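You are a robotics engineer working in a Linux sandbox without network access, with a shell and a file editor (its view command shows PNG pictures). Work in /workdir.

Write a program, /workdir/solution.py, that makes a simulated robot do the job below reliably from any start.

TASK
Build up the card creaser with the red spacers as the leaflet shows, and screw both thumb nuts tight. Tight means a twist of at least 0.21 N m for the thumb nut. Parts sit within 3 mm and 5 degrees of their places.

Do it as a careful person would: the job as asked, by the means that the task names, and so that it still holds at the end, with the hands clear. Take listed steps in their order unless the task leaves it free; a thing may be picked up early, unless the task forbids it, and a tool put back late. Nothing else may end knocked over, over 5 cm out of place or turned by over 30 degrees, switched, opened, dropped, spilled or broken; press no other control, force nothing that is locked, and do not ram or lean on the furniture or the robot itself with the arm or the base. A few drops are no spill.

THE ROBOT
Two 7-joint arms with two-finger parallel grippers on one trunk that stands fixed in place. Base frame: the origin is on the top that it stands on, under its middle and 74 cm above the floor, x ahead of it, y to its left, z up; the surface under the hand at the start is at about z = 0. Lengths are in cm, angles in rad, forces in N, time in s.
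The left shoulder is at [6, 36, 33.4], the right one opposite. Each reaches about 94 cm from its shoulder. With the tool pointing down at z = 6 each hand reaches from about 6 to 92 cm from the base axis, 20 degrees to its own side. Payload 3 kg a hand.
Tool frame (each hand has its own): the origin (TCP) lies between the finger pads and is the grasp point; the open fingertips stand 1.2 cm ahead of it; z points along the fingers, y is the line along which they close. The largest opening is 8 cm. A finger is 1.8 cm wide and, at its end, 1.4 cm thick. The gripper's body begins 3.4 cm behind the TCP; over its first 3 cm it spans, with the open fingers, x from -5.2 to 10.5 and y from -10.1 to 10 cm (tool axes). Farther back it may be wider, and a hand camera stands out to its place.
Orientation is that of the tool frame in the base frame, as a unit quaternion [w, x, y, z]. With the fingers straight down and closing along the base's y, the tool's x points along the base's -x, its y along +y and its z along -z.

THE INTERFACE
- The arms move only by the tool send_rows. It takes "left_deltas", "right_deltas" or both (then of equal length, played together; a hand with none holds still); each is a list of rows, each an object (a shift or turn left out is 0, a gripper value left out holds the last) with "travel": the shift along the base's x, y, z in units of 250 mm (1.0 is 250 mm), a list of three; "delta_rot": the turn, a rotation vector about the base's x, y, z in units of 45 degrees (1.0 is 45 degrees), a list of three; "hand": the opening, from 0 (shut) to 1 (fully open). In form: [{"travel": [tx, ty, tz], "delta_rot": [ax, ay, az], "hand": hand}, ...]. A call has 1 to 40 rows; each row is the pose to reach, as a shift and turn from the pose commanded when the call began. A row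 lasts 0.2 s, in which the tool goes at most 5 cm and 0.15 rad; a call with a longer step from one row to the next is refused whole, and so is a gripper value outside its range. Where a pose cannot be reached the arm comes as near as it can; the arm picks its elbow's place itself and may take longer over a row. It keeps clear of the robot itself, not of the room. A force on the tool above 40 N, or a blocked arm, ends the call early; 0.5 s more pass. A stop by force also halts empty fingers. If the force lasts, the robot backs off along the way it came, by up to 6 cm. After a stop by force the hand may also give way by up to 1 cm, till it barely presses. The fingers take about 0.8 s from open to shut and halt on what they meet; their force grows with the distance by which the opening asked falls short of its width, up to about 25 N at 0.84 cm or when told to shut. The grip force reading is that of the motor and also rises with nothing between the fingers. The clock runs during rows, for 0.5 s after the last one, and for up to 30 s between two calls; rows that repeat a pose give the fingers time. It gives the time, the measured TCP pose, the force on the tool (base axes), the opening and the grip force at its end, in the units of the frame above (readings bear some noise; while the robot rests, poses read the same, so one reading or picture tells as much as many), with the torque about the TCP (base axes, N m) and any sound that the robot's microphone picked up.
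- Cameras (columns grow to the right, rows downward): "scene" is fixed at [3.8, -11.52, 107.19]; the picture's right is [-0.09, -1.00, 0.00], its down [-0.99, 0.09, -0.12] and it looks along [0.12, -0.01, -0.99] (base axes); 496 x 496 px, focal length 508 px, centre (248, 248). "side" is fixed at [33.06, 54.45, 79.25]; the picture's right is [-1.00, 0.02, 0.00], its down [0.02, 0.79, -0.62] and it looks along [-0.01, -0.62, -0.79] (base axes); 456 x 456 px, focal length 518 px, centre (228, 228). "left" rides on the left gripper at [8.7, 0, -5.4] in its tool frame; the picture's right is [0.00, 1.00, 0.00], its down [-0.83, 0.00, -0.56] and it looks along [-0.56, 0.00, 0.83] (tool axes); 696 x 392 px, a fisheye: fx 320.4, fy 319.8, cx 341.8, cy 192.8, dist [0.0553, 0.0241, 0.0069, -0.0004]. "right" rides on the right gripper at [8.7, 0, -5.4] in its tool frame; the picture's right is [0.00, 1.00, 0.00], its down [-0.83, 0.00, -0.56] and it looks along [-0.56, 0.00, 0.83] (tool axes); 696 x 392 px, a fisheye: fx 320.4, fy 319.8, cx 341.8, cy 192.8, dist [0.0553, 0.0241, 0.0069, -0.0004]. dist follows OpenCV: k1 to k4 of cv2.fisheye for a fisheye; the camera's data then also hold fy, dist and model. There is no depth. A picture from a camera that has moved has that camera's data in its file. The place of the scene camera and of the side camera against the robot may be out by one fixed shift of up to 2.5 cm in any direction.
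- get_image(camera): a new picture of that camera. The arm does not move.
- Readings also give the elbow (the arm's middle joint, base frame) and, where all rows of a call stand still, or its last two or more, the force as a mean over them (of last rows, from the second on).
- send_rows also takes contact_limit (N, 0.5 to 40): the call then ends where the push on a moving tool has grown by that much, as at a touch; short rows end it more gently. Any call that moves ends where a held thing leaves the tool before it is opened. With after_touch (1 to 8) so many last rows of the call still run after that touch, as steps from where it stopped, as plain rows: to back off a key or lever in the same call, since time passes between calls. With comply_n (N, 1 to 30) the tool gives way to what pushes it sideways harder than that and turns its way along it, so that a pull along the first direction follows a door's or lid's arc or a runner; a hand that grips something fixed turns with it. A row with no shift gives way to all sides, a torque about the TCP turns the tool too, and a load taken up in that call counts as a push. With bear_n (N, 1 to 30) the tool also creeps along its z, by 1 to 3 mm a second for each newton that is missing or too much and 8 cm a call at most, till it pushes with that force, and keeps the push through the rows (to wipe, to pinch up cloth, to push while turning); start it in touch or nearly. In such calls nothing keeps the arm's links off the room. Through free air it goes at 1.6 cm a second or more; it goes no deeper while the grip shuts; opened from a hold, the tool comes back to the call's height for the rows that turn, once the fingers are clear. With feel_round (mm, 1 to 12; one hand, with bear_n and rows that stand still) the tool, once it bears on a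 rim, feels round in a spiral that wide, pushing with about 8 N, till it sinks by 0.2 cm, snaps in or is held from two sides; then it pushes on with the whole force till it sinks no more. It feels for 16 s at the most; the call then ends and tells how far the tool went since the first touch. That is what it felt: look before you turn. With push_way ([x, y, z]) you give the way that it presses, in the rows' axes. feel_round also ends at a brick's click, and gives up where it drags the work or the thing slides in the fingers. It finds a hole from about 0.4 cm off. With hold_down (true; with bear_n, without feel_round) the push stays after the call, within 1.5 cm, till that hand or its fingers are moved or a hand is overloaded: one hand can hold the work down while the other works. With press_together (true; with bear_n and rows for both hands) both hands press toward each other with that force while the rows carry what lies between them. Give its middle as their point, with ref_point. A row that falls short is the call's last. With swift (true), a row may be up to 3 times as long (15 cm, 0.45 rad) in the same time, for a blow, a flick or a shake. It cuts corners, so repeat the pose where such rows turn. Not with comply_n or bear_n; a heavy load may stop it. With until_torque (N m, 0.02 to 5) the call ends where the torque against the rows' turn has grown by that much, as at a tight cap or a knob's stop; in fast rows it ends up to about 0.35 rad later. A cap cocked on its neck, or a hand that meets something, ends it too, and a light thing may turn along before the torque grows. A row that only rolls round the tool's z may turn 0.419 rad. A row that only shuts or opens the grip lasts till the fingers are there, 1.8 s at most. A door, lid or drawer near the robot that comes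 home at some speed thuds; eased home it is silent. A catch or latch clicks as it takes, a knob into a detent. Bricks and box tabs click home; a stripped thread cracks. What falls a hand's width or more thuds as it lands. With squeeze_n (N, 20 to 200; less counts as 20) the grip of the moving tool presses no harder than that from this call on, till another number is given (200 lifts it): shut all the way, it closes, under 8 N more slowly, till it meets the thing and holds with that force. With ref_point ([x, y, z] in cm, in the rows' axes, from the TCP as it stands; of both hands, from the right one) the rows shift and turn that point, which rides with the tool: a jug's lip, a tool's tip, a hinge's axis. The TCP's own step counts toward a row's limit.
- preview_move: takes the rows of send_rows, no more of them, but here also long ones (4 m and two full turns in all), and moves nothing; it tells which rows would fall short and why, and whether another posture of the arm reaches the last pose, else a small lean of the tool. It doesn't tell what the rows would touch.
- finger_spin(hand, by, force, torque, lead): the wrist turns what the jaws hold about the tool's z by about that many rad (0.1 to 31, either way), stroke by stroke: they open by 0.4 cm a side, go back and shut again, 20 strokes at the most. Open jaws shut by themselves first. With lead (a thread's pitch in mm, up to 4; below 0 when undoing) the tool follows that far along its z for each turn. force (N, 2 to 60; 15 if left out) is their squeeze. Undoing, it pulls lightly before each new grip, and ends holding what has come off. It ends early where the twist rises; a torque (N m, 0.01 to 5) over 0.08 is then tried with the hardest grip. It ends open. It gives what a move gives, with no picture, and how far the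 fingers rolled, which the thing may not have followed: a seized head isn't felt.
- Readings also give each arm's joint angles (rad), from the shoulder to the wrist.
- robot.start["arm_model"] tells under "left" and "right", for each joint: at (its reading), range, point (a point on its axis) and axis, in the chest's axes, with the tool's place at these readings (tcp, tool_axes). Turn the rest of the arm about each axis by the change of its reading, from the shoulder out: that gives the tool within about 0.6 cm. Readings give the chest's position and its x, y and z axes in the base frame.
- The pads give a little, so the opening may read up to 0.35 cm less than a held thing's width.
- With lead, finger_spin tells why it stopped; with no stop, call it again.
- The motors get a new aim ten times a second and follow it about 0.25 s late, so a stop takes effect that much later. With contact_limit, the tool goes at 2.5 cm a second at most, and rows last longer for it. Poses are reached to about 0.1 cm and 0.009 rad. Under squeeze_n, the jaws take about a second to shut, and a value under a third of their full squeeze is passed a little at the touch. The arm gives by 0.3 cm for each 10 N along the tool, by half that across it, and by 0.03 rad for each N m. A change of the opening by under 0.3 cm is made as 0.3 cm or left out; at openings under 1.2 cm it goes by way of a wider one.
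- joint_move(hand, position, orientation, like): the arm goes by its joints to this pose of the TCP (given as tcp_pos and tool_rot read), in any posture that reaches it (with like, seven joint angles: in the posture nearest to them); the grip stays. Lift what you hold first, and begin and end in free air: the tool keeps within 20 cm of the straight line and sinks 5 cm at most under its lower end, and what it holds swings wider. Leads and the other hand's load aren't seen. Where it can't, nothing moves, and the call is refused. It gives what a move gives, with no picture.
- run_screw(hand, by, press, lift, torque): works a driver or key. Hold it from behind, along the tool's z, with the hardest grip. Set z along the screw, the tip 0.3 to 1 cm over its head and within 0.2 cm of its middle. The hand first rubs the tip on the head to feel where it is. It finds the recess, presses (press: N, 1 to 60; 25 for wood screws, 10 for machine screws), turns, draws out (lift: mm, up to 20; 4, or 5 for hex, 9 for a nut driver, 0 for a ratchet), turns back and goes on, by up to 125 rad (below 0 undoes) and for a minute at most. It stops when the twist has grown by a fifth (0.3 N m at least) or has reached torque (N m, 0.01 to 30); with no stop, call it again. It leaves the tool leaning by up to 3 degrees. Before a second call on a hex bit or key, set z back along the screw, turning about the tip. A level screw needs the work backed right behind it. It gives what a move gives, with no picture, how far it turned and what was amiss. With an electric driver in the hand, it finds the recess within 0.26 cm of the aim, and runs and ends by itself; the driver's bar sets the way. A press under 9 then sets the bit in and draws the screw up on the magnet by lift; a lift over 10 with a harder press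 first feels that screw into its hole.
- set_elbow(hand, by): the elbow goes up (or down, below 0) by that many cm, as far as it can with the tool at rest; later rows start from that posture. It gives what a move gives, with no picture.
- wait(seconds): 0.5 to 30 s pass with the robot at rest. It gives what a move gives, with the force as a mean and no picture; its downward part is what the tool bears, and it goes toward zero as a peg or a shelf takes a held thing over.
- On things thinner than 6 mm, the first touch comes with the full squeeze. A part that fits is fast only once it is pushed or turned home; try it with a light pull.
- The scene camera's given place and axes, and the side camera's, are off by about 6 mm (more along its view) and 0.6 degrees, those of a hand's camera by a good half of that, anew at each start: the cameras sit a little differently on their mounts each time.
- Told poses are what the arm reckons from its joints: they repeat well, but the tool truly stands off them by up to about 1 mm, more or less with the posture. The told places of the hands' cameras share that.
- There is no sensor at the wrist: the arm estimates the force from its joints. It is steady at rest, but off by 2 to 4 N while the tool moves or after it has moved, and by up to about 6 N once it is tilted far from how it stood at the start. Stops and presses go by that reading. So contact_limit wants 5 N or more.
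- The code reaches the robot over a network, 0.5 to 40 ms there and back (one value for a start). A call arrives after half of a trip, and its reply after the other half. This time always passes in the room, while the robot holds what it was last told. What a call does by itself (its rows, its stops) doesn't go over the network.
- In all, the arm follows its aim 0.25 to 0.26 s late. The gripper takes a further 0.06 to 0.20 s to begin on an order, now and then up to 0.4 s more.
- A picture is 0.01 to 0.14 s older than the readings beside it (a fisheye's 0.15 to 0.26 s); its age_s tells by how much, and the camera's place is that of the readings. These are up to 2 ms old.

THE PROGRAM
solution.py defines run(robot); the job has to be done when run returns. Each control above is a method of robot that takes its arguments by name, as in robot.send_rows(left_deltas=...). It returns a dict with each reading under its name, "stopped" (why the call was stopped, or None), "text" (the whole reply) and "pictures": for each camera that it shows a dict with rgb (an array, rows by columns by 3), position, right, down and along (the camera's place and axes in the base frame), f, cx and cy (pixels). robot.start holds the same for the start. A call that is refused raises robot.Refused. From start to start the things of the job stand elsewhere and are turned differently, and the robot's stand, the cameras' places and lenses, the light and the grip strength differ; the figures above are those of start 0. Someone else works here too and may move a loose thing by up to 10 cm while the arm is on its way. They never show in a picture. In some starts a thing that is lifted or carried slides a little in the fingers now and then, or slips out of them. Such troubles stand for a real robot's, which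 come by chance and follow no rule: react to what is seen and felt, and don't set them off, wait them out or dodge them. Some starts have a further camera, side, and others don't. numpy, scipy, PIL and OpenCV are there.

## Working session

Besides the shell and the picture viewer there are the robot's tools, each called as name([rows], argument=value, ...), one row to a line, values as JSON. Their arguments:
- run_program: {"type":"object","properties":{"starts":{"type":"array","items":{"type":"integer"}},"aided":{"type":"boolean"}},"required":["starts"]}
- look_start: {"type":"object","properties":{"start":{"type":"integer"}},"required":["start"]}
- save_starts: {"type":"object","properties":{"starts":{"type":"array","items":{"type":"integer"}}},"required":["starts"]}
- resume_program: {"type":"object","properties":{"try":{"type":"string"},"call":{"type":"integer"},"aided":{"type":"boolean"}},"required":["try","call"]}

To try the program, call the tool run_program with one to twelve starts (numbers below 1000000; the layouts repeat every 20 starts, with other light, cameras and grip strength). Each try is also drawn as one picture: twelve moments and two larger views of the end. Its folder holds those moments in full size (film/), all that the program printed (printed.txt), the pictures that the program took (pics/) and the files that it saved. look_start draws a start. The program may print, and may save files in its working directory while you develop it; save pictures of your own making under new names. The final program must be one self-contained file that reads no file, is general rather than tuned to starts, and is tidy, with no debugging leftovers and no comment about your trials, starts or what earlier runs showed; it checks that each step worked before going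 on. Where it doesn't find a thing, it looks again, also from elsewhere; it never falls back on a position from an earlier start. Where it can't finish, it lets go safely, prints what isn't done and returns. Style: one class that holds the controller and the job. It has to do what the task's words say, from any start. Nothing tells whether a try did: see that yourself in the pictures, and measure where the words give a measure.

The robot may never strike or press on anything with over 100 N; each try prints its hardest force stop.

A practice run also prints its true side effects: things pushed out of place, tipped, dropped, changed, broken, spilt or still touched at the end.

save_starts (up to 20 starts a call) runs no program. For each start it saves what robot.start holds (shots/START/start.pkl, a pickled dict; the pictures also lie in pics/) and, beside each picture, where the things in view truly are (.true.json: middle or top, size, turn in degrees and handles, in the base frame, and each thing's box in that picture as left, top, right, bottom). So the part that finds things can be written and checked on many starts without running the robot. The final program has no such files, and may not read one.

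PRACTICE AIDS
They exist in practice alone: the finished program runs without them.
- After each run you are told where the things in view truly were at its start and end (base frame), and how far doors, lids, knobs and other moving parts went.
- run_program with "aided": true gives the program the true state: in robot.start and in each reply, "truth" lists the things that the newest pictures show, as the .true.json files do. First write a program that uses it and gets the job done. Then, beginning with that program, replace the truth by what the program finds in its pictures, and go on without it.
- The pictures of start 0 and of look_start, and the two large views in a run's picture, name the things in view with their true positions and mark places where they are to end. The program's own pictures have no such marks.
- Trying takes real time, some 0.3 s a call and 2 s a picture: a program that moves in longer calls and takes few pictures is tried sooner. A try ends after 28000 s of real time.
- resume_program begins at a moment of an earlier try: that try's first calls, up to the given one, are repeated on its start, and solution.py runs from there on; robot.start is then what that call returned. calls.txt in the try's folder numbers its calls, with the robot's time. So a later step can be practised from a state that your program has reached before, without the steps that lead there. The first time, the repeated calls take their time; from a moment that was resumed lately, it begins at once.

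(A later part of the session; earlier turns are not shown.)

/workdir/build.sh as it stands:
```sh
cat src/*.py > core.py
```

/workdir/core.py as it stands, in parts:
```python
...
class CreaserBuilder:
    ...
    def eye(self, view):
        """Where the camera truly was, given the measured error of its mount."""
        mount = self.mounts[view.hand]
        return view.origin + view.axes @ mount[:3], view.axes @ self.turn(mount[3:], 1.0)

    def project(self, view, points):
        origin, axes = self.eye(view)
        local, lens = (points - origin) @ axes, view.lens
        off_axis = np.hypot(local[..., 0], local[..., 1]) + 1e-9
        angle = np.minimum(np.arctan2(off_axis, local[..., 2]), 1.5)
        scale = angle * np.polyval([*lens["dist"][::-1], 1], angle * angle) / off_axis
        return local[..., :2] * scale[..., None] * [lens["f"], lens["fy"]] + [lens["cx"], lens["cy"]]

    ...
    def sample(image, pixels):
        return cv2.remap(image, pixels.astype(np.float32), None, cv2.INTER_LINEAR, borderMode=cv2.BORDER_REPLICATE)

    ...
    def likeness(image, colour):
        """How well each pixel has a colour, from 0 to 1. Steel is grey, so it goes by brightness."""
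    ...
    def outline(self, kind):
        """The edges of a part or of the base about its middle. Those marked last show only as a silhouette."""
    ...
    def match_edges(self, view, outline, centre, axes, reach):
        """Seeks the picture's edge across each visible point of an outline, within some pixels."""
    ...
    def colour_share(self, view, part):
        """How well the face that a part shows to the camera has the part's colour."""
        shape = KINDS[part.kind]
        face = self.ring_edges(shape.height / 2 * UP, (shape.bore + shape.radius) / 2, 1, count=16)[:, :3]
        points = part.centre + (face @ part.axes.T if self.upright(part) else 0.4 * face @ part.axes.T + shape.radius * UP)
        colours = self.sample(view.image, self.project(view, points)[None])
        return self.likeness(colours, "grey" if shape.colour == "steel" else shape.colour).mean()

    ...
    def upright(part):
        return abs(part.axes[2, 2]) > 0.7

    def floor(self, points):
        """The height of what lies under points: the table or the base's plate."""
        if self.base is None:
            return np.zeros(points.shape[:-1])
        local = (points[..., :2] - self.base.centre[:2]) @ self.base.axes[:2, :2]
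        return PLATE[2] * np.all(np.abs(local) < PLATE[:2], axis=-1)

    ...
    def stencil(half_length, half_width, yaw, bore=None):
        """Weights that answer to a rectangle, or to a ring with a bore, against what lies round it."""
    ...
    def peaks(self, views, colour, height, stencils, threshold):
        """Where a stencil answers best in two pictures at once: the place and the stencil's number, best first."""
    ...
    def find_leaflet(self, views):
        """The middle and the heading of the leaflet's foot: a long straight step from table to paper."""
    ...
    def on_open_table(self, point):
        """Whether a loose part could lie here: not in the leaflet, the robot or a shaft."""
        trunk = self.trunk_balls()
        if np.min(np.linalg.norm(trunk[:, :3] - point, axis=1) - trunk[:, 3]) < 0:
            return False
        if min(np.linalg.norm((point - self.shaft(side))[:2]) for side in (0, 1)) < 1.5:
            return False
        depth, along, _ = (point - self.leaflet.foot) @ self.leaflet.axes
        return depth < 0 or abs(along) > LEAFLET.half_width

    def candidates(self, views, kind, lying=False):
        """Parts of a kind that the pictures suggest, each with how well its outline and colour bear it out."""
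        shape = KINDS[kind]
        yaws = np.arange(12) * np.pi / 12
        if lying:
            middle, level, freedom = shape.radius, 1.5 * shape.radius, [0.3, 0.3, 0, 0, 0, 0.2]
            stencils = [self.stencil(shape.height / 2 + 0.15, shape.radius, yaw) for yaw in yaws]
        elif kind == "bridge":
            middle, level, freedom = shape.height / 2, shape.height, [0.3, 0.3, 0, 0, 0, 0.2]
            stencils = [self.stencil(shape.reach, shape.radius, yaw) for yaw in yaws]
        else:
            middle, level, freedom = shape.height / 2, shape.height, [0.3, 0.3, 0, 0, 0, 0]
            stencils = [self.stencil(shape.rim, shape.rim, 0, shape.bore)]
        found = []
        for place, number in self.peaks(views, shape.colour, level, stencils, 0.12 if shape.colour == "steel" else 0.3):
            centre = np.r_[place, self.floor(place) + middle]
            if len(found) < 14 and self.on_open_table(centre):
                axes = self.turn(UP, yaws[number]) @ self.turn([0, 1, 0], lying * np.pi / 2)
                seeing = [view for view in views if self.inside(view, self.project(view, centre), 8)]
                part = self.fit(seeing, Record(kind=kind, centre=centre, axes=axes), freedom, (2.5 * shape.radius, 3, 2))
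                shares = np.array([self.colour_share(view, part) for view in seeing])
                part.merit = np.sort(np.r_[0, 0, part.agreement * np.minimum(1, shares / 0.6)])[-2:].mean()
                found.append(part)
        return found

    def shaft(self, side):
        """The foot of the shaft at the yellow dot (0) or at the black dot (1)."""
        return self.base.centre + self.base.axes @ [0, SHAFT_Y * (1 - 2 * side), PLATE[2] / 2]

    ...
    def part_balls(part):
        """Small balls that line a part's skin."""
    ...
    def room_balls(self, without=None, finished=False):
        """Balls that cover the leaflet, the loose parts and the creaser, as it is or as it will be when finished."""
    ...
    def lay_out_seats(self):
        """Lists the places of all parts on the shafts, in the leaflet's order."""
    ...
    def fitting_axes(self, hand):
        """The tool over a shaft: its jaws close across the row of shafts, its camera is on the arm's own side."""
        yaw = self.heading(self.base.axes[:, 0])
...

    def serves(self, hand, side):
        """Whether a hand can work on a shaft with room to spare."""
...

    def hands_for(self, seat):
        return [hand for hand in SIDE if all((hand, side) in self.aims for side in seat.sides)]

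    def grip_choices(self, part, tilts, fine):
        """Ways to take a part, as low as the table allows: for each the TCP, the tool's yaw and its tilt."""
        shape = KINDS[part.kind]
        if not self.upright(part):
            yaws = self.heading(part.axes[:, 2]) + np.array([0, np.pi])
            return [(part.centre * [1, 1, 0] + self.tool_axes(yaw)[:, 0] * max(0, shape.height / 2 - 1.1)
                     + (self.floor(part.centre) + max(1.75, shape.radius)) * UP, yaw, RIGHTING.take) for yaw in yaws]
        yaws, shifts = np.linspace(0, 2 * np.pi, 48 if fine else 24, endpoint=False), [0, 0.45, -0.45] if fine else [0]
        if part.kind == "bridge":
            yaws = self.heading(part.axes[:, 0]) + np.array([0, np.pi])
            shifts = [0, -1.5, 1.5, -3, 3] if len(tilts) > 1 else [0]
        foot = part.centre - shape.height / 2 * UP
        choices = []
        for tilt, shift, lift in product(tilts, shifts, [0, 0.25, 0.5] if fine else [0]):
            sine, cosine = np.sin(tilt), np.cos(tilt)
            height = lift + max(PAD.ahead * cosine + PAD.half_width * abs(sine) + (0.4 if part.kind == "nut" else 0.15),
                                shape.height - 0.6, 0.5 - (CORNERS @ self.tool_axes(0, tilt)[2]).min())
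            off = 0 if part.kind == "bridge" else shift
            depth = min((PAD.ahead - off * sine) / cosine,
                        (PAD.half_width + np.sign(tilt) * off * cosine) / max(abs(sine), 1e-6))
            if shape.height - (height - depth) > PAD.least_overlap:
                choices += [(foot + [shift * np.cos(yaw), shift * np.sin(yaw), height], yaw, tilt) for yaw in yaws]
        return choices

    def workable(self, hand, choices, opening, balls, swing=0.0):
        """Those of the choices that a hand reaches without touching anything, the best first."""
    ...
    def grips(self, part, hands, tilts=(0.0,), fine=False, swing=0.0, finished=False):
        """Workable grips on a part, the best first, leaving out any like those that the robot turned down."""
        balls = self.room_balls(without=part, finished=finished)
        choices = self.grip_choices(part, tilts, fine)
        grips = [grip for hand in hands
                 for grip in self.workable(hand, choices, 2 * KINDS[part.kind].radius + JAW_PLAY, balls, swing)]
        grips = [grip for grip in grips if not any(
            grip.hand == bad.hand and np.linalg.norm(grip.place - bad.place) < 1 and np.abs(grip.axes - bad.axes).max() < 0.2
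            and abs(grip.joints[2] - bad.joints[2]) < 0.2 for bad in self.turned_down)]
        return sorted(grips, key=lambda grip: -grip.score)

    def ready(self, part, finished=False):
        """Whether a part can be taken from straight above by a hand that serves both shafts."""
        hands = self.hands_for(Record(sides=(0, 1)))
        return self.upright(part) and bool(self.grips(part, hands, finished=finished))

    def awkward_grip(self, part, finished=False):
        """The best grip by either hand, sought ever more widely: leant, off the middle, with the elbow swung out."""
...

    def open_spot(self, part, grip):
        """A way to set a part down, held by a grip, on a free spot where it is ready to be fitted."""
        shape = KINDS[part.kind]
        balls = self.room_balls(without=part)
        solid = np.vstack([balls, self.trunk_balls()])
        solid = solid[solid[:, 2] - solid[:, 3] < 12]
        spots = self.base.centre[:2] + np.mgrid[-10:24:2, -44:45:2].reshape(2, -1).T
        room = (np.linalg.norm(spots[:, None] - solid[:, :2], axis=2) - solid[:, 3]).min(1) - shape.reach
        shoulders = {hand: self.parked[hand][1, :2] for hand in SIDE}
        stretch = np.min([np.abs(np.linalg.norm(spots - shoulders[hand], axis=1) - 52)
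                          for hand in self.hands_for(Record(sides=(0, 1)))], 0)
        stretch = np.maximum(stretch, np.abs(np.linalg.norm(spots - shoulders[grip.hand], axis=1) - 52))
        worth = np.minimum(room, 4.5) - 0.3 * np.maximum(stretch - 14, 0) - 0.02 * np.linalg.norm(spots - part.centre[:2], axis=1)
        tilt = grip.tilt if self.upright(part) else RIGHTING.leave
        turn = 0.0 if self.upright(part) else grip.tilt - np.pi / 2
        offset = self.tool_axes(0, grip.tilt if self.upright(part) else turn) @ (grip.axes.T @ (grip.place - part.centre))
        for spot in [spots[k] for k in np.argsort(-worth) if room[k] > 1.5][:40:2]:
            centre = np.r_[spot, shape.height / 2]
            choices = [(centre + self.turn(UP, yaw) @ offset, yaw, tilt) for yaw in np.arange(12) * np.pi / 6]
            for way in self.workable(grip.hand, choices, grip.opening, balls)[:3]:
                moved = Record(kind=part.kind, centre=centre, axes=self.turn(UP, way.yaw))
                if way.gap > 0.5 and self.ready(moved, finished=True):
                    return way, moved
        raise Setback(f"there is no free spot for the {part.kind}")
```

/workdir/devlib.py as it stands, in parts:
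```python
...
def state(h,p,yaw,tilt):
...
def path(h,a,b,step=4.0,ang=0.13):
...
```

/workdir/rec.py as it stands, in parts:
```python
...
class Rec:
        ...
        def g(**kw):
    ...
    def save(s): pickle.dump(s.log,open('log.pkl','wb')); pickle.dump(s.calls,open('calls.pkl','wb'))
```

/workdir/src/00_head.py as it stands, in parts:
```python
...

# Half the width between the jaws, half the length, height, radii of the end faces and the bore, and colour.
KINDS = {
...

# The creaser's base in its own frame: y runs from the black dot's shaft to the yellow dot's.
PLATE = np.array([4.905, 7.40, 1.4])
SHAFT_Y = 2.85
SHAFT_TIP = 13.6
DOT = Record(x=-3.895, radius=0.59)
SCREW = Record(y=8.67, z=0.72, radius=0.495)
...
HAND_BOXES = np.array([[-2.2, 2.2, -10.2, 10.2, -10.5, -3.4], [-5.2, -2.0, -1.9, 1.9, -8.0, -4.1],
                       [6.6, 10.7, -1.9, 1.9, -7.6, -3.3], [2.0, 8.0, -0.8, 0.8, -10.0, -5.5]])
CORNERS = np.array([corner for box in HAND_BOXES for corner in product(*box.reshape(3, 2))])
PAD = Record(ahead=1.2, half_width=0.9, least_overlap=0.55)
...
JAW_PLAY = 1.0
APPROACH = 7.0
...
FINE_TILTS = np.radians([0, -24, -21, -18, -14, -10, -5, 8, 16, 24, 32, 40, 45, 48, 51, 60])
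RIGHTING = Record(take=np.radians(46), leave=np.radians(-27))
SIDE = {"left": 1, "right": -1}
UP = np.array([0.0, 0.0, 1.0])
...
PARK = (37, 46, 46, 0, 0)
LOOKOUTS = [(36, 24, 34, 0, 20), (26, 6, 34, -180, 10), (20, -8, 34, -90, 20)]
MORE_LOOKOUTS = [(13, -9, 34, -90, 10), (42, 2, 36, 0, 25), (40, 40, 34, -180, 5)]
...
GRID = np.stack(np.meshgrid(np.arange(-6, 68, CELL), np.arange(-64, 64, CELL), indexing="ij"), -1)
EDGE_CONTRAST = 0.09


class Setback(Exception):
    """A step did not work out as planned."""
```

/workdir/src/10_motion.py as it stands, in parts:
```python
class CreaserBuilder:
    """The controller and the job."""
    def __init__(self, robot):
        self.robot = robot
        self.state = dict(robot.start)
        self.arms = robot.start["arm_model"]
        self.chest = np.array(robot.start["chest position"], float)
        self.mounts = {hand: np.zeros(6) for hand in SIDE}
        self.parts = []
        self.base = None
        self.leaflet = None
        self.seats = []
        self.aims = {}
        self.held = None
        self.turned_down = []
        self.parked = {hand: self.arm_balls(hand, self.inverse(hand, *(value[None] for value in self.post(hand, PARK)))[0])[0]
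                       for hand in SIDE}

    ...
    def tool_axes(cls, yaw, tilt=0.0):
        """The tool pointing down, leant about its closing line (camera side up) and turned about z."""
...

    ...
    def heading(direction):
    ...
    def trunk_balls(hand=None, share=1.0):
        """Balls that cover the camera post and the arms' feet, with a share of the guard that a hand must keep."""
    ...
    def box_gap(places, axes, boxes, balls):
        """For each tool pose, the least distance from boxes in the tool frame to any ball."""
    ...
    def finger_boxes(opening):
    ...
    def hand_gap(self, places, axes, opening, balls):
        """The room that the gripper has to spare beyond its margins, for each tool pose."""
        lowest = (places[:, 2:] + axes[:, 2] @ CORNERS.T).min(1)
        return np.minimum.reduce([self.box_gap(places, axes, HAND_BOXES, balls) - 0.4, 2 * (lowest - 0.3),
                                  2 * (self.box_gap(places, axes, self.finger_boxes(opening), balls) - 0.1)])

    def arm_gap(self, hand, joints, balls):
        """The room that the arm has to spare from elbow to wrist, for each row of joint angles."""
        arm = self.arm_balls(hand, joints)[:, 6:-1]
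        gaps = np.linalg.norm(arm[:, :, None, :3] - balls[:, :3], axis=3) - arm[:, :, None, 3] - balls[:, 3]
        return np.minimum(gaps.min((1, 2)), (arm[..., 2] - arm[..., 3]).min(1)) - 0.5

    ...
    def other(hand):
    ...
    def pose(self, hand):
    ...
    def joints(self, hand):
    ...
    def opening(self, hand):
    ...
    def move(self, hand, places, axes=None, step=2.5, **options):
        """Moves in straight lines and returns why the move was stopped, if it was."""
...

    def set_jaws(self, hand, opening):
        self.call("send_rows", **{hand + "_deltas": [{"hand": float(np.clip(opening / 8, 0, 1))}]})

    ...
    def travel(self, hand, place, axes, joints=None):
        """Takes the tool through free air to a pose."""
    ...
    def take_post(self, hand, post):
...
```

```bash
cd /workdir; python3 - <<'E'
p='src/30_plan.py'; s=open(p).read()
a=s.index("    def open_spot")
s=s[:a]+'''    def open_spot(self):
        """A way to stand the held part on a free spot where it is ready to be fitted, and the part as it will stand."""
        held, shape = self.held, KINDS[self.held.kind]
        balls = self.room_balls()
        solid = np.vstack([balls, self.trunk_balls()])
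        solid = solid[solid[:, 2] - solid[:, 3] < 12]
        spots = self.base.centre[:2] + np.mgrid[-10:24:2, -44:45:2].reshape(2, -1).T
        room = (np.linalg.norm(spots[:, None] - solid[:, :2], axis=2) - solid[:, 3]).min(1) - shape.reach
        stretch = {hand: np.abs(np.linalg.norm(spots - self.parked[hand][1, :2], axis=1) - 52) for hand in SIDE}
        stretch = np.maximum(np.min([stretch[hand] for hand in self.fitters()], 0), stretch[held.hand])
        worth = (np.minimum(room, 4.5) - 0.3 * np.maximum(stretch - 14, 0)
                 - 0.02 * np.linalg.norm(spots - self.pose(held.hand)[0][:2], axis=1))
        tilt = np.clip(self.level_tilt(held), *TILT_RANGE)
        axes = self.tool_axes(0, tilt)
        height = max(0.4 - (self.part_balls(held)[:, :3] @ axes[2]).min(), self.least_height(tilt))
        offset = (axes @ held.centre) * [1, 1, 0]
        for spot in [spots[k] for k in np.argsort(-worth) if room[k] > 2][:60:2]:
            choices = [(np.r_[spot, height] - self.turn(UP, yaw) @ offset, yaw, tilt) for yaw in np.arange(12) * np.pi / 6]
            for way in self.workable(held.hand, choices, 2 * shape.radius + JAW_PLAY, balls)[:3]:
                moved = Record(kind=held.kind, centre=np.r_[spot, shape.height / 2], axes=self.turn(UP, way.yaw))
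                if way.gap > 0.5 and not self.like_turned_down(way) and self.ready(moved, finished=True):
                    return way, moved
        raise Setback(f"there is no free spot for the {held.kind}")

'''
s=s.replace('''        grips = [grip for grip in grips if not any(
            grip.hand == bad.hand and np.linalg.norm(grip.place - bad.place) < 1 and np.abs(grip.axes - bad.axes).max() < 0.2
            and abs(grip.joints[2] - bad.joints[2]) < 0.2 for bad in self.turned_down)]
        return sorted(grips, key=lambda grip: -grip.score)
''','''        return sorted((grip for grip in grips if not self.like_turned_down(grip)), key=lambda grip: -grip.score)

    def like_turned_down(self, grip):
        return any(grip.hand == bad.hand and np.linalg.norm(grip.place - bad.place) < 1
                   and np.abs(grip.axes - bad.axes).max() < 0.2 and abs(grip.joints[2] - bad.joints[2]) < 0.2
                   for bad in self.turned_down)
''')
s=s.replace('''        hands = self.hands_for(Record(sides=(0, 1)))
        return self.upright(part) and bool(self.grips(part, hands, finished=finished))''','''        return self.upright(part) and bool(self.grips(part, self.fitters(), finished=finished))''')
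s=s.replace('''    def hands_for(self, seat):
        return [hand for hand in SIDE if all((hand, side) in self.aims for side in seat.sides)]
''','''    def fitters(self, sides=(0, 1)):
        """The hands that serve all of the given shafts."""
        return [hand for hand in SIDE if all((hand, side) in self.aims for side in sides)]

    @classmethod
    def least_height(cls, tilt):
        """How low the TCP may go with fingertips and gripper clear of the table."""
        return max(PAD.ahead * np.cos(tilt) + PAD.half_width * abs(np.sin(tilt)) + 0.15,
                   0.5 - (CORNERS @ cls.tool_axes(0, tilt)[2]).min())

    @staticmethod
    def level_tilt(held):
        """The tool's tilt at which a held part stands upright."""
        return np.arctan(-held.axes[0, 2] / held.axes[2, 2])
''')
s=s.replace('''            yaws = self.heading(part.axes[:, 2]) + np.array([0, np.pi])
            return [(part.centre * [1, 1, 0] + self.tool_axes(yaw)[:, 0] * max(0, shape.height / 2 - 1.1)
                     + (self.floor(part.centre) + max(1.75, shape.radius)) * UP, yaw, RIGHTING.take) for yaw in yaws]
''','''            return [(part.centre - np.sign(tilt) * max(0, shape.height / 2 - 1.1) * self.tool_axes(yaw)[:, 0]
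                     + max(0, self.least_height(tilt) - shape.radius) * UP, yaw, tilt)
                    for yaw in self.heading(part.axes[:, 2]) + np.array([0, np.pi]) for tilt in RIGHTING_TILTS]
''')
s=s.replace('''            height = lift + max(PAD.ahead * cosine + PAD.half_width * abs(sine) + (0.4 if part.kind == "nut" else 0.15),
                                shape.height - 0.6, 0.5 - (CORNERS @ self.tool_axes(0, tilt)[2]).min())
''','''            height = lift + max(self.least_height(tilt), shape.grip)
''')
open(p,'w').write(s)

p='src/00_head.py'; s=open(p).read()
a=s.index("# Half the width between"); b=s.index("# The creaser's base")
s=s[:a]+'''# Half the width between the jaws, half the length, height, radii of end face and bore, height of the grip, colour.
KINDS = {
    "collar": Record(radius=1.4, reach=1.4, height=1.2, rim=1.38, bore=0.76, grip=1.35, colour="steel"),
    "wheel": Record(radius=2.8, reach=2.8, height=1.6, rim=2.55, bore=0.76, grip=1.35, colour="yellow"),
    "roller": Record(radius=2.8, reach=2.8, height=1.6, rim=2.78, bore=0.76, grip=1.35, colour="black"),
    "spacer": Record(radius=1.3, reach=1.3, height=4.8, rim=1.29, bore=0.72, grip=4.2, colour="red"),
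    "short spacer": Record(radius=1.3, reach=1.3, height=3.2, rim=1.29, bore=0.72, grip=2.6, colour="blue"),
    "bridge": Record(radius=1.5, reach=4.7, height=1.0, rim=1.5, bore=0.46, grip=1.35, colour="green"),
    "nut": Record(radius=1.4, reach=1.4, height=1.8, rim=1.36, bore=0.42, grip=1.6, colour="yellow"),
}
THREAD = Record(pitch_mm=1.25, twist=0.3, last_twist=0.5)

'''+s[b:]
s=s.replace("SHAFT_TIP = 13.6\n","SHAFT_SHOULDER, SHAFT_TIP = 11.7, 13.6\n")
s=s.replace("RIGHTING = Record(take=np.radians(46), leave=np.radians(-27))","RIGHTING_TILTS = np.radians([46, -22])\nTILT_RANGE = np.radians([-27, 55])")
s=s.replace("EDGE_CONTRAST = 0.09\n","""EDGE_CONTRAST = 0.09
LEAST_MERIT = 0.63

# Where to try a part next that does not go on its shaft, in the tool's x and y.
NUDGES = [(0, 0), (0, 0), (0.15, 0), (-0.15, 0), (0, 0.15), (0, -0.15), (0.3, 0), (-0.3, 0)]
TRIES = 8
""")
open(p,'w').write(s)

p='src/10_motion.py'; s=open(p).read()
s=s.replace("        self.turned_down = []\n","        self.turned_down = []\n        self.in_doubt = True\n")
s=s.replace('''    def set_jaws(''','''    def settle(self, hand, place, axes):
        """Goes to a pose close by and takes out what the arm falls short of it."""
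        for _ in range(4):
            self.move(hand, [place], axes, step=1.0)
            if np.linalg.norm((self.pose(hand)[0] - place)[:2]) < 0.025:
                break

    def set_jaws(''')
s+='''
    def make_way_for(self, hand):
        self.take_post(self.other(hand), PARK)

    def park(self):
        for hand in sorted(SIDE, key=lambda hand: -SIDE[hand] * self.pose(hand)[0][1]):
            self.take_post(hand, PARK)

'''
open(p,'w').write(s)
p='src/25_find.py'; s=open(p).read()
s=s.replace("for side in (0, 1)) < 1.5","for side in (0, 1)) < 2")
s+='''
    def merit(self, view, part):
        """How well a picture bears a part out, by its outline and its colour."""
        agreement = self.match_edges(view, self.outline(part.kind), part.centre, part.axes, 2).agreement
        return agreement * min(1, self.colour_share(view, part) / 0.6)

    def seek(self, view, part, freedom, shifts, frame=np.eye(3)):
        """The best fit of a part in one picture, from several first guesses."""
        guesses = [Record(kind=part.kind, centre=part.centre + frame @ shift, axes=part.axes) for shift in shifts]
        fits = [self.fit([view], guess, freedom, (7, 4, 2), frame) for guess in guesses]
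        best = max(fits, key=lambda fit: fit.agreement[0])
        best.merit = self.merit(view, best)
        return best

'''
s=s.replace('''                shares = np.array([self.colour_share(view, part) for view in seeing])
                part.merit = np.sort(np.r_[0, 0, part.agreement * np.minimum(1, shares / 0.6)])[-2:].mean()
''','''                part.merit = np.mean(sorted([0, 0] + [self.merit(view, part) for view in seeing])[-2:])
''')
open(p,'w').write(s)
E
cat > src/35_survey.py <<'E'
    # ---------------------------------------------------------------- taking stock

    def look_round(self, posts):
        """Pictures from those of the posts that each hand can get to."""
        views = []
        for hand in sorted(SIDE, key=lambda hand: SIDE[hand] * self.pose(hand)[0][1]):
            self.make_way_for(hand)
            for post in posts:
                try:
                    self.take_post(hand, post)
                except Setback:
                    continue
                views.append(self.look(hand))
        return views

    def find_base(self, views):
        """The creaser's base, turned so that the yellow dot is on its +y side. The cameras' mounts are fitted with it."""
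        yaws = np.arange(20) * np.pi / 20
        for place, number in self.peaks(views, "green", PLATE[2], [self.stencil(*PLATE[:2], yaw) for yaw in yaws], 0.3)[:2]:
            for yaw in (yaws[number], yaws[number] - np.pi):
                guess = Record(kind="base", centre=np.r_[place, PLATE[2] / 2], axes=self.turn(UP, yaw))
                base = self.fit(views, guess, [1, 1, 0, 0, 0, 0.1], (8, 5, 3, 2), calibrate=True)
                dot = base.centre + base.axes @ [DOT.x, SHAFT_Y, PLATE[2] / 2]
                yellow = [self.likeness(self.sample(view.image, self.project(view, dot[None, None])), "yellow").item()
                          for view in views]
                if sorted(yellow)[-2] > 0.5 and np.sort(base.agreement)[-2] > 0.5:
                    return base
        return None

    def take_aim(self, views):
        """Looks at the base from close by, to fit the mounts and to learn where each hand has each shaft."""
        views, sights = list(views), {}
        for hand in sorted(SIDE, key=lambda hand: SIDE[hand] * self.pose(hand)[0][1]):
            self.make_way_for(hand)
            axes = self.fitting_axes(hand)
            stops = [(side, self.shaft(side) * [1, 1, 0] + (SHAFT_TIP + above) * UP, axes)
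                     for side in (0, 1) if self.serves(hand, side) for above in (12, 3.8)]
            stops += [(None, self.base.centre * [1, 1, 0] + (SHAFT_TIP + 5.5) * UP, self.turn(UP, quarter * np.pi / 2) @ axes)
                      for quarter in (-1, 1)]
            for side, place, axes in stops:
                try:
                    self.travel(hand, place, axes)
                except Setback:
                    continue
                views.append(self.look(hand))
                if side is not None and place[2] < SHAFT_TIP + 4:
                    sights[hand, side] = views[-1]
        self.base = self.fit(views, self.base, [1, 1, 0, 0, 0, 0.1], (10, 6, 4, 2, 2), calibrate=True)
        fits = {key: self.fit([view], self.base, [0.1, 0.1, 0.1, 0, 0, 0], (3, 2)) for key, view in sights.items()}
        self.aims = {key: fit.centre - self.base.centre for key, fit in fits.items() if fit.agreement[0] > 0.5}
        if not self.fitters():
            raise Setback("no hand has a good view of both shafts")
        self.lay_out_seats()

    def wanted(self, kind):
        """How many loose parts of a kind there should be."""
        if kind == "short spacer":
            return 2
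        return sum(seat.kind == kind and not seat.filled for seat in self.seats)

    def missing(self):
        return [kind for kind in KINDS if kind != "short spacer"
                and sum(part.kind == kind for part in self.parts) < self.wanted(kind)]

    def take_in(self, candidates):
        """Adds the best candidates that are wanted and do not overlap a known part."""
        for part in sorted(candidates, key=lambda part: -part.merit):
            apart = all(np.linalg.norm((part.centre - known.centre)[:2]) > KINDS[part.kind].radius + KINDS[known.kind].radius - 0.6
                        for known in self.parts)
            if part.merit > LEAST_MERIT and apart and sum(known.kind == part.kind for known in self.parts) < self.wanted(part.kind):
                self.parts.append(part)

    def survey(self):
        """Finds the base, the leaflet and all loose parts, looking from further posts if any is missing."""
        views = []
        for posts in (LOOKOUTS, MORE_LOOKOUTS):
            views += self.look_round(posts)
            if not self.seats:
                self.base = self.find_base(views)
                self.leaflet = self.base and self.find_leaflet(views)
                if self.leaflet is None:
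                    continue
                self.take_aim(views)
                self.leaflet = self.find_leaflet(views) or self.leaflet
            self.parts = []
            self.take_in([part for kind in KINDS if self.wanted(kind) for part in self.candidates(views, kind)])
            self.take_in([part for kind in self.missing() if kind != "bridge" for part in self.candidates(views, kind, lying=True)])
            if not self.missing():
                break
        if not self.seats:
            raise Setback("the base or the leaflet is not to be seen")
        self.in_doubt = False

E
cat > src/40_job.py <<'E'
    # ---------------------------------------------------------------- handling parts

    def approach(self, way):
        """Takes the tool to where it looks at a grip from, or sets a part down from."""
        self.make_way_for(way.hand)
        try:
            self.travel(way.hand, way.place - APPROACH * way.axes[:, 2], way.axes, way.joints)
        except Setback:
            if self.held is None or self.holding():
                self.turned_down.append(way)
            raise

    def lower(self, way, place, axes):
        """Feels its way from there to the table, if the robot agrees, and returns how far it fell short."""
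        rows = self.rows(way.hand, [place], axes, step=0.4)
        if "every row is in reach" not in self.call("preview_move", **{way.hand + "_deltas": rows})["text"]:
            self.turned_down.append(way)
            raise Setback(f"the {way.hand} hand cannot get down to {np.round(place)}")
        for _ in range(2):
            self.move(way.hand, [place], axes, step=0.4, contact_limit=8)
            short = np.linalg.norm(self.pose(way.hand)[0] - place)
            if short < 0.25:
                break
        return short

    def back_off(self, hand):
        place, axes = self.pose(hand)
        self.move(hand, [place - APPROACH * axes[:, 2]], step=1.5)

    def holding(self):
        """Whether the jaws still hold the part that they took."""
        return self.held is not None and abs(self.opening(self.held.hand) - 2 * KINDS[self.held.kind].radius) < 0.5

    def pick(self, part, grip):
        """Takes a part from the table and notes how it sits in the hand."""
        hand = grip.hand
        yaw = 0.1 if part.kind == "bridge" or not self.upright(part) else 0
        self.set_jaws(hand, grip.opening)
        self.approach(grip)
        far = self.look(hand)
        seen = self.seek(far, part, [0.3, 0.3, 0, 0, 0, yaw], [(x, y, 0) for x in (0, 0.5, -0.5) for y in (0, 0.5, -0.5)])
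        if seen.merit < 0.5:
            self.in_doubt = True
            raise Setback(f"the {part.kind} is no longer where it was")
        turn = seen.axes @ part.axes.T
        short = self.lower(grip, seen.centre + turn @ (grip.place - part.centre), turn @ grip.axes)
        self.in_doubt = True
        near = self.look(hand)
        seen = self.fit([far, near], seen, [0.2, 0.2, 0.1, 0, 0, yaw], (6, 3, 2))
        if short > 0.25 or self.merit(near, seen) < 0.3:
            self.back_off(hand)
            raise Setback(f"the {part.kind} is not between the fingers")
        self.set_jaws(hand, 0)
        view = self.look(hand)
        place, axes = self.pose(hand)
        seen.centre = seen.centre - axes[:, 1] * ((seen.centre - place) @ axes[:, 1])
        seen = self.fit([view], seen, [0.1, 0.1, 0, 0, 0, yaw], (6, 3, 2))
        self.held = Record(kind=part.kind, hand=hand, centre=(seen.centre - place) @ axes, axes=axes.T @ seen.axes,
                           agreement=seen.agreement[0])
        if not self.holding():
            self.held = None
            self.set_jaws(hand, grip.opening)
            self.back_off(hand)
            raise Setback(f"the jaws did not close on the {part.kind}")
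        self.parts = [other for other in self.parts if other is not part]
        self.in_doubt = False
        self.back_off(hand)

    def inspect_hold(self):
        """Looks whether the held part has slid in the fingers, and notes where it is now."""
        held = self.held
        view = self.look(held.hand)
        if not self.holding():
            raise Setback(f"the {held.kind} slipped out of the fingers")
        place, axes = self.pose(held.hand)
        expected = Record(kind=held.kind, centre=place + axes @ held.centre, axes=axes @ held.axes)
        seen = self.fit([view], expected, [0, 0.05, 0.1, 0, 0.05, 0], (5, 3, 2), axes)
        slid = np.linalg.norm(seen.centre - expected.centre) > 0.08 or np.abs(seen.axes - expected.axes).max() > 0.03
        if slid or seen.agreement[0] < 0.75 * held.agreement:
            seen = self.seek(view, expected, [0.3, 0.05, 0.3, 0, 0.2, 0],
                             [(x, 0, z) for x in (0, 0.3, -0.3) for z in (0, 0.3, 0.6, -0.3)], axes)
            held.centre, held.axes = (seen.centre - place) @ axes, axes.T @ seen.axes

    def let_go(self):
        held, self.held = self.held, None
        self.set_jaws(held.hand, 2 * KINDS[held.kind].radius + JAW_PLAY)

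    def set_down(self):
        """Stands the held part on a free spot."""
        self.inspect_hold()
        way, moved = self.open_spot()
        self.approach(way)
        self.lower(way, way.place, way.axes)
        if not self.holding():
            raise Setback(f"the {moved.kind} slipped out of the fingers")
        self.let_go()
        self.parts.append(moved)
        self.back_off(way.hand)

    def bring_out(self, part):
        """Moves a part that lies awkwardly to a spot where it can be taken from straight above."""
        grip = self.awkward_grip(part)
        if grip is None:
            raise Setback(f"no hand gets at the {part.kind} at {np.round(part.centre[:2])}")
        self.pick(part, grip)
        self.set_down()

    def clear_round_base(self):
        """Brings out the parts that the growing stacks would shut in."""
        for part in list(self.parts):
            if part.kind != "short spacer" and np.linalg.norm(part.centre - self.base.centre) < 20 and not self.ready(part, True):
                later = self.awkward_grip(part, finished=True)
                if later is None or later.gap < 0.5:
                    now = self.awkward_grip(part)
                    if now is not None and (later is None or now.gap > later.gap + 0.05):
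                        self.bring_out(part)

    def fetch(self, seat):
        """Takes a part for a seat from straight above, bringing one out first if need be."""
        for _ in range(2):
            parts = [part for part in self.parts if part.kind == seat.kind]
            if not parts:
                self.in_doubt = True
                raise Setback(f"no {seat.kind} is to be seen")
            ways = [(part, grip) for part in parts if self.upright(part) for grip in self.grips(part, self.fitters(seat.sides))[:1]]
            if ways:
                return self.pick(*max(ways, key=lambda way: min(way[1].gap, 0.8) - 0.05 * np.linalg.norm(way[0].centre - seat.centre)))
            grips = [self.awkward_grip(part) for part in parts]
            self.bring_out(parts[np.argmax([-np.inf if grip is None else grip.score for grip in grips])])
        raise Setback(f"no {seat.kind} can be taken from above")

    # ---------------------------------------------------------------- building

    def seated_pose(self, seat):
        """The tool's pose with the held part on its seat."""
        held = self.held
        axes = self.fitting_axes(held.hand)
        up = axes @ held.axes[:, 2]
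        axes = self.turn(np.cross(up * np.sign(up[2]), UP), 1.0) @ axes
        if seat.kind == "bridge":
            skew = self.heading(seat.axes[:, 0]) - self.heading(axes @ held.axes[:, 0])
            axes = self.turn(UP, (skew + np.pi / 2) % np.pi - np.pi / 2) @ axes
        return seat.centre + self.aim(held.hand, seat) - axes @ held.centre, axes

    def aim(self, hand, seat):
        return np.mean([self.aims[hand, side] for side in seat.sides], 0)

    def caught(self, hand):
        """Whether the held nut has caught on its thread, by a light pull."""
        place = self.pose(hand)[0]
        return self.move(hand, [place + 0.6 * UP], step=0.06, contact_limit=7) is not None

    def thread_on(self, seat):
        """Lowers the held part onto its shaft as far as the gripper can follow, trying round about if it is blocked."""
        hand = self.held.hand
        foot = seat.centre[2] - KINDS[seat.kind].height / 2
        place, axes = self.seated_pose(seat)
        self.travel(hand, place + (SHAFT_TIP + 2 - foot) * UP, axes)
        for nudge in NUDGES:
            self.inspect_hold()
            if abs(self.level_tilt(self.held)) > (0.04 if seat.kind == "nut" else 0.15):
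                raise Setback(f"the {seat.kind} has turned in the fingers")
            place, axes = self.seated_pose(seat)
            place = place + axes[:, :2] @ nudge
            self.settle(hand, place + (SHAFT_TIP + 0.4 - foot) * UP, axes)
            lowest = SHAFT_TIP + 0.5 + HAND_BOXES[0, 5] + 7 * abs(axes[2, 0])
            self.move(hand, [np.r_[place[:2], max(place[2], lowest)]], step=0.13, contact_limit=6)
            if not self.holding():
                raise Setback(f"the {seat.kind} slipped out of the fingers")
            reached = foot + self.pose(hand)[0][2] - place[2]
            if self.caught(hand) if seat.kind == "nut" else reached < max(foot + 0.4, SHAFT_SHOULDER - 0.5):
                return
            self.move(hand, [place + (SHAFT_TIP + 1 - foot) * UP], step=0.5, contact_limit=15)
        raise Setback(f"the {seat.kind} does not go on its shaft")

    def rise(self, hand):
        """Takes the open hand straight up, clear of the shafts."""
        self.move(hand, [self.pose(hand)[0] * [1, 1, 0] + (SHAFT_TIP + 5) * UP], step=1.5)

    def height_on_shaft(self, hand, seat):
        """How far above its seat a part is seen on the shaft, or None if it is not there."""
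        expected = Record(kind=seat.kind, centre=seat.centre + self.aim(hand, seat), axes=seat.axes)
        over = expected.centre * [1, 1, 0] + (SHAFT_TIP + 5) * UP
        views = [self.look(hand)]
        self.travel(hand, over, self.turn(UP, -SIDE[hand] * np.pi / 2) @ self.fitting_axes(hand))
        views.append(self.look(hand))
        seen = self.fit(views, expected, [0.1, 0.1, 0.2, 0, 0, 0], (6, 3, 2))
        return seen.centre[2] - expected.centre[2] if max(self.merit(view, seen) for view in views) > 0.4 else None

    def tighten(self, hand, seat):
        """Runs a nut down its thread until the twist rises, and then leans on it once more."""
        for _ in range(5):
            reply = self.call("finger_spin", hand=hand, by=16, lead=THREAD.pitch_mm, torque=THREAD.twist)
            if reply["stopped"]:
                break
        self.call("finger_spin", hand=hand, by=3, lead=THREAD.pitch_mm, torque=THREAD.last_twist)

    def fill(self, seat):
        """Puts a part on its seat and makes sure that it is there."""
        self.fetch(seat)
        hand = self.held.hand
        self.thread_on(seat)
        if seat.kind == "nut":
            self.tighten(hand, seat)
        self.let_go()
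        self.rise(hand)
        height = self.height_on_shaft(hand, seat)
        if height is None or abs(height) > 0.3:
            self.in_doubt = True
            raise Setback(f"the {seat.kind} is not on its seat")
        seat.filled = True

    def recover(self):
        """Frees the hand after a setback: a part that is still held is stood on the table."""
        if self.held is None:
            return
        self.call("wait", seconds=1)
        if self.holding():
            self.set_down()
        else:
            self.in_doubt = True
            self.let_go()

    def build(self):
        setbacks = 0
        while setbacks < TRIES and not (self.seats and self.seats[-1].filled):
            try:
                self.recover()
                if self.in_doubt:
                    self.park()
                    self.survey()
                    self.clear_round_base()
                self.fill(next(seat for seat in self.seats if not seat.filled))
                setbacks = 0
            except Setback as setback:
                print(f"Setback: {setback}.")
                setbacks += 1
        try:
            self.recover()
            self.park()
        except Setback as setback:
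            print(f"Setback: {setback}.")
        undone = [seat.kind for seat in self.seats if not seat.filled]
        if undone or not self.seats:
            print("Not done:", ", ".join(undone) or "anything")
        else:
            print("The creaser is built and both nuts are tight.")


def run(robot):
    CreaserBuilder(robot).build()
E
cat > dev.py <<'E'
import sys,time,pickle,inspect,traceback,builtins
sys.path.insert(0,'/workdir')
import core
from core import *
from rec import Rec
np.set_printoptions(precision=2,suppress=True,linewidth=200)
TRACE=['survey','take_aim','pick','set_down','bring_out','thread_on','inspect_hold','tighten','height_on_shaft','caught','lower','settle','recover','clear_round_base']
class Dev(CreaserBuilder):
    def __init__(s,robot):
        s.rec=Rec(robot); super().__init__(s.rec); s.lines=[]; s.t0=time.time(); s.fits=[]
        s.rec.info=lambda:dict(mounts=dict(s.mounts),base=s.base,held=s.held and Record(**vars(s.held)),aims=dict(s.aims),seat=sum(x.filled for x in s.seats))
    def say(s,*a): s.lines.append(f"[{s.rec.n} t{s.state['t']:.0f} r{time.time()-s.t0:.0f}] "+' '.join(str(x) for x in a))
    def look(s,hand):
        s.rec.tag=inspect.stack()[1].function; v=super().look(hand); v.n=len(s.rec.log)-1; return v
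    def call(s,control,**k):
        r=super().call(control,**k)
        if r.get('stopped') or control=='finger_spin':
            h=k.get('hand') or [x for x in SIDE if x+'_deltas' in k][0]
            s.say('   ',control,'STOP',str(r.get('stopped'))[:70],s.pose(h)[0],r.get(h+'_force'),r.get('fingers rolled',''),'open',s.opening(h))
        snd=[l for l in r.get('text','').split('\n') if l.startswith(('sound','heard'))]
        if snd: s.say('    SOUND',snd)
        return r
    def fit(s,views,part,freedom,reaches=(5,3,2),frame=np.eye(3),calibrate=False):
        f=super().fit(views,part,freedom,reaches,frame,calibrate); who=inspect.stack()[1].function
        if who in('pick','inspect_hold','height_on_shaft'):
            s.say('    fit',who,[v.n for v in views],f.centre,'d',(f.centre-part.centre)@frame*10,'rot',np.degrees(Rotation.from_matrix(frame.T@f.axes@part.axes.T@frame).as_rotvec()).round(1),f.agreement)
        return f
    def seek(s,view,part,freedom,shifts,frame=np.eye(3)):
        f=super().seek(view,part,freedom,shifts,frame); who=inspect.stack()[1].function
        s.say('    seek',who,view.n,f.centre,'d',(f.centre-part.centre)@frame*10,'rot',np.degrees(Rotation.from_matrix(frame.T@f.axes@part.axes.T@frame).as_rotvec()).round(1),f.agreement,round(f.merit,2)); return f
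    def survey(s):
        super().survey(); s.say('SURVEY',s.base.centre,{k[0][0]+str(k[1]):(v*10).round(1).tolist() for k,v in s.aims.items()},'missing',s.missing(),' '.join(f"{p.kind[:3]}{'' if s.upright(p) else '~'}{p.centre[0]:.1f},{p.centre[1]:.1f}/{p.merit:.2f}" for p in s.parts))
    def pick(s,part,g):
        s.say('PICK',part.kind,part.centre,g.hand,np.degrees([g.yaw,g.tilt]).round(),'gap %.1f'%g.gap); super().pick(part,g); s.say('  held',s.held.centre,'open',s.opening(g.hand))
    def set_down(s): super().set_down(); s.say('  SETDOWN',s.parts[-1].centre)
    def settle(s,hand,place,axes):
        n=s.rec.n; super().settle(hand,place,axes); s.say('    settle',s.rec.n-n,(s.pose(hand)[0]-place)*10)
    def thread_on(s,seat):
        super().thread_on(seat); s.say('  ON',seat.kind,seat.sides,s.pose(s.held.hand)[0],'err',(s.pose(s.held.hand)[0]-s.seated_pose(seat)[0])*10)
def main(robot,cls=Dev,job=None):
    b=cls(robot)
    def pr(*a): b.say('>>>',*a); builtins.print(f'[{b.rec.n}]',*a)
    core.print=pr
    try: job(b) if job else b.build()
    except Exception: tb=traceback.format_exc(); b.say(tb); builtins.print(tb[-900:])
    open('trace.txt','w').write('\n'.join(b.lines)+'\n'); b.rec.save(); builtins.print('real %.0f s'%(time.time()-b.t0))
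E
cat > solution.py <<'E'
import sys; sys.path.insert(0,'/workdir')
import dev
def run(robot): dev.main(robot)
E
sh build.sh; python3 -c "import core"; python3 t4.py 6
```

```text
Traceback (most recent call last):
  File "/workdir/t4.py", line 27, in <module>
    try: w,m=b.open_spot(p,g)
             ~~~~~~~~~~~^^^^^
TypeError: CreaserBuilder.open_spot() takes 1 positional argument but 3 were given
```

```bash
cd /workdir; python3 - <<'E'
p='src/10_motion.py'; s=open(p).read()
a=s.index("        lowest = (places[:, 2:]"); b=s.index("    def arm_gap")
s=s[:a]+'''        return np.minimum(self.box_gap(places, axes, HAND_BOXES, balls) - 0.4,
                          2 * (self.box_gap(places, axes, self.finger_boxes(opening), balls) - 0.1))

'''+s[b:]
open(p,'w').write(s)
s=open('t4.py').read()
s=s.replace("try: w,m=b.open_spot(p,g)","b.held=Record(kind=p.kind,hand=g.hand,centre=(p.centre-g.place)@g.axes,axes=g.axes.T@p.axes)\n            try: w,m=b.open_spot()")
open('t4.py','w').write(s)
E
sh build.sh;  export OMP_NUM_THREADS=1; (python3 t4.py 0 2 4 > o1.txt 2>&1 &  python3 t4.py 6 7 13 > o2.txt 2>&1; wait); cat o1.txt o2.txt
```

```text
0 14 -3.0 l0l1r0r1 collar[10, -24]?r/t51/g0.2 collar[16, 1]R?l/t12/g0.5 7s
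2 14 -3.0 l0l1r0r1 collar[14, 26]?l/t48/g0.4 5s
4 14 -13.0 l0l1 roller[17, -29]?l/t-18/g0.2 10s
6 14 -3.0 l0l1r0r1 wheel[10, 1]!r/t-24/g0.4 9s
7 14 -3.0 l0l1r0r1 roller[11, 0]!r/t-24/g0.2 nut[15, -25]l/t-20/g0.5 9s
13 14 7.0 l1r0r1 bridge[31, 0]?l/t0/g0.4/sw0.5 collar[17, -30]?r/t48/g0.2 8s
```

run_program(starts=[9,16,8], aided=true)

```text
start 9: the program ran to its end; ended at 772 s after 533 calls; force stops 0; side effects: none; picture: runs/018_start9/film.png
truly, at the start (base frame, cm): steel collar middle [29.9, -17.4, 0.6], turned -40.0 degrees; creasing wheel middle [19.9, 17.5, 0.8], turned -87.0 degrees; long spacer middle [20.9, 9.7, 2.4], turned -143.0 degrees; creasing wheel middle [45.8, 32.0, 0.8], turned -175.0 degrees; steel collar middle [32.6, 10.4, 0.6], turned -128.0 degrees; steel collar middle [35.0, -9.1, 0.6], turned 79.0 degrees; rubber roller middle [37.1, -31.5, 0.8], turned 13.0 degrees; long spacer middle [49.6, -32.9, 2.4], turned -20.0 degrees; rubber roller middle [13.2, -16.4, 0.8], turned 96.0 degrees; steel collar middle [14.3, 2.6, 0.6], turned 81.0 degrees; shaft bridge middle [40.4, 21.1, 0.5], turned -135.0 degrees; thumb nut middle [21.5, -28.5, 0.9], turned 68.0 degrees; thumb nut middle [40.9, -18.2, 0.9], turned 103.0 degrees; creaser leaflet middle [57.0, -5.6, 13.3], turned -92.0 degrees
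truly, at the end (base frame, cm): steel collar middle [29.9, -17.4, 0.6], turned -40.0 degrees; creasing wheel middle [23.5, -0.2, 3.4], turned -58.0 degrees; long spacer middle [20.9, 9.7, 2.4], turned -143.0 degrees; creasing wheel middle [45.8, 32.0, 0.8], turned -175.0 degrees; steel collar middle [32.6, 10.4, 0.6], turned -128.0 degrees; steel collar middle [23.5, -5.8, 2.0], turned 51.0 degrees; rubber roller middle [37.1, -31.5, 0.8], turned 13.0 degrees; long spacer middle [49.6, -32.9, 2.4], turned -20.0 degrees; rubber roller middle [23.5, -5.9, 3.4], turned 127.0 degrees; steel collar middle [23.5, -0.1, 2.0], turned 142.0 degrees; shaft bridge middle [40.4, 21.1, 0.5], turned -135.0 degrees; thumb nut middle [21.5, -28.5, 0.9], turned 68.0 degrees; thumb nut middle [40.9, -18.2, 0.9], turned 103.0 degrees
[202] Setback: the wheel is no longer where it was.
[299] Setback: the spacer is not between the fingers.
[333] Setback: the spacer is not between the fingers.
[367] Setback: the spacer is not between the fingers.
[401] Setback: the spacer is not between the fingers.
[435] Setback: the spacer is not between the fingers.
[467] Setback: the spacer is not between the fingers.
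[499] Setback: the spacer is not between the fingers.
[531] Setback: the spacer is not between the fingers.
[533] Not done: spacer, spacer, wheel, roller, collar, collar, bridge, nut, nut
real 814 s

start 16: the program ran to its end; ended at 471 s after 323 calls; force stops 0; side effects: none; picture: runs/018_start16/film.png
truly, at the start (base frame, cm): steel collar middle [11.4, 22.4, 0.6], turned -65.0 degrees; creasing wheel middle [40.7, 17.9, 0.8], turned -73.0 degrees; long spacer middle [20.4, 26.4, 2.4], turned -163.0 degrees; creasing wheel middle [31.3, 22.0, 0.8], turned -84.0 degrees; steel collar middle [41.6, -14.0, 0.6], turned 32.0 degrees; steel collar middle [39.4, -6.7, 0.6], turned -105.0 degrees; rubber roller middle [25.2, -21.4, 0.8], turned -138.0 degrees; long spacer middle [32.3, -26.1, 2.4], turned 89.0 degrees; rubber roller middle [12.6, -4.3, 0.8], turned -56.0 degrees; steel collar middle [27.2, 10.3, 0.6], turned 153.0 degrees; shaft bridge middle [8.6, -12.3, 0.5], turned 10.0 degrees; thumb nut middle [35.9, -13.9, 0.9], turned 34.0 degrees; thumb nut middle [34.0, -19.4, 0.9], turned 98.0 degrees; creaser leaflet middle [57.9, 1.6, 13.3], turned -96.0 degrees
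truly, at the end (base frame, cm): steel collar middle [11.4, 22.4, 0.6], turned -65.0 degrees; creasing wheel middle [40.7, 17.9, 0.8], turned -73.0 degrees; long spacer middle [20.4, 26.4, 2.4], turned -163.0 degrees; creasing wheel middle [31.3, 22.0, 0.8], turned -84.0 degrees; steel collar middle [41.6, -14.0, 0.6], turned 32.0 degrees; steel collar middle [23.5, -5.8, 2.0], turned -30.0 degrees; rubber roller middle [25.2, -21.4, 0.8], turned -138.0 degrees; long spacer middle [32.3, -26.1, 2.4], turned 89.0 degrees; rubber roller middle [12.6, -4.3, 0.8], turned -56.0 degrees; steel collar middle [23.5, -0.1, 2.0], turned 135.0 degrees; shaft bridge middle [8.6, -12.3, 0.5], turned 10.0 degrees; thumb nut middle [35.9, -13.9, 0.9], turned 34.0 degrees; thumb nut middle [34.0, -19.4, 0.9], turned 98.0 degrees
[121] Setback: the wheel is no longer where it was.
[152] Setback: the wheel is no longer where it was.
[180] Setback: the wheel is no longer where it was.
[208] Setback: the wheel is no longer where it was.
[236] Setback: the wheel is no longer where it was.
[264] Setback: the wheel is no longer where it was.
[292] Setback: the wheel is no longer where it was.
[320] Setback: the wheel is no longer where it was.
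[323] Not done: wheel, roller, spacer, spacer, wheel, roller, collar, collar, bridge, nut, nut
real 543 s

start 8: the program ran to its end; ended at 185 s after 149 calls; force stops 0; side effects: crease wheel is still touched; picture: runs/018_start8/film.png
truly, at the start (base frame, cm): steel collar middle [38.4, -1.4, 0.6], turned 107.0 degrees; creasing wheel middle [23.3, 11.3, 0.8], turned 1.0 degrees; long spacer middle [33.6, 17.5, 2.4], turned 90.0 degrees; creasing wheel middle [11.3, -13.0, 0.8], turned -83.0 degrees; steel collar middle [32.1, -10.9, 0.6], turned -82.0 degrees; steel collar middle [23.1, 1.5, 0.6], turned 34.0 degrees; rubber roller middle [42.4, -43.4, 0.8], turned -173.0 degrees; long spacer middle [32.8, -36.9, 2.4], turned 96.0 degrees; rubber roller middle [32.3, -28.1, 0.8], turned -15.0 degrees; steel collar middle [32.4, -0.2, 0.6], turned -161.0 degrees; shaft bridge middle [20.5, -33.4, 0.5], turned -169.0 degrees; thumb nut middle [44.9, 17.6, 0.9], turned 16.0 degrees; thumb nut middle [16.5, 4.1, 0.9], turned -50.0 degrees; creaser leaflet middle [57.6, -14.5, 13.3], turned -91.0 degrees; short spacer middle [25.0, -45.0, 1.6], turned -90.0 degrees
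truly, at the end (base frame, cm): steel collar middle [38.4, -1.4, 0.6], turned 107.0 degrees; creasing wheel middle [23.3, 11.3, 0.8], turned 1.0 degrees; long spacer middle [33.6, 17.5, 2.4], turned 90.0 degrees; creasing wheel middle [11.3, -13.0, 7.8], turned -83.0 degrees; steel collar middle [23.5, -10.2, 2.0], turned -29.0 degrees; steel collar middle [23.5, -15.8, 2.0], turned 49.0 degrees; rubber roller middle [42.4, -43.4, 0.8], turned -173.0 degrees; long spacer middle [32.8, -36.9, 2.4], turned 96.0 degrees; rubber roller middle [32.3, -28.1, 0.8], turned -15.0 degrees; steel collar middle [32.4, -0.2, 0.6], turned -161.0 degrees; shaft bridge middle [20.5, -33.4, 0.5], turned -169.0 degrees; thumb nut middle [44.9, 17.6, 0.9], turned 16.0 degrees; thumb nut middle [16.5, 4.1, 0.9], turned -50.0 degrees; short spacer middle [25.0, 19.0, 1.6], turned -90.0 degrees; short spacer middle [25.0, -45.0, 1.6], turned -90.0 degrees
[109] Setback: the robot refused joint_move: it found no way there; nothing moved.
[123] Setback: the robot refused joint_move: it found no way there; nothing moved.
[127] Setback: the robot refused joint_move: it found no way there; nothing moved.
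[131] Setback: the robot refused joint_move: it found no way there; nothing moved.
[135] Setback: the robot refused joint_move: it found no way there; nothing moved.
[139] Setback: the robot refused joint_move: it found no way there; nothing moved.
[142] Setback: the left arm has no clear way to [ 38. -15.   8.].
[146] Setback: the robot refused joint_move: it found no way there; nothing moved.
[149] Setback: the left arm has no clear way to [ 37. -19.   8.].
[149] Not done: wheel, roller, spacer, spacer, wheel, roller, collar, collar, bridge, nut, nut
real 240 s
```

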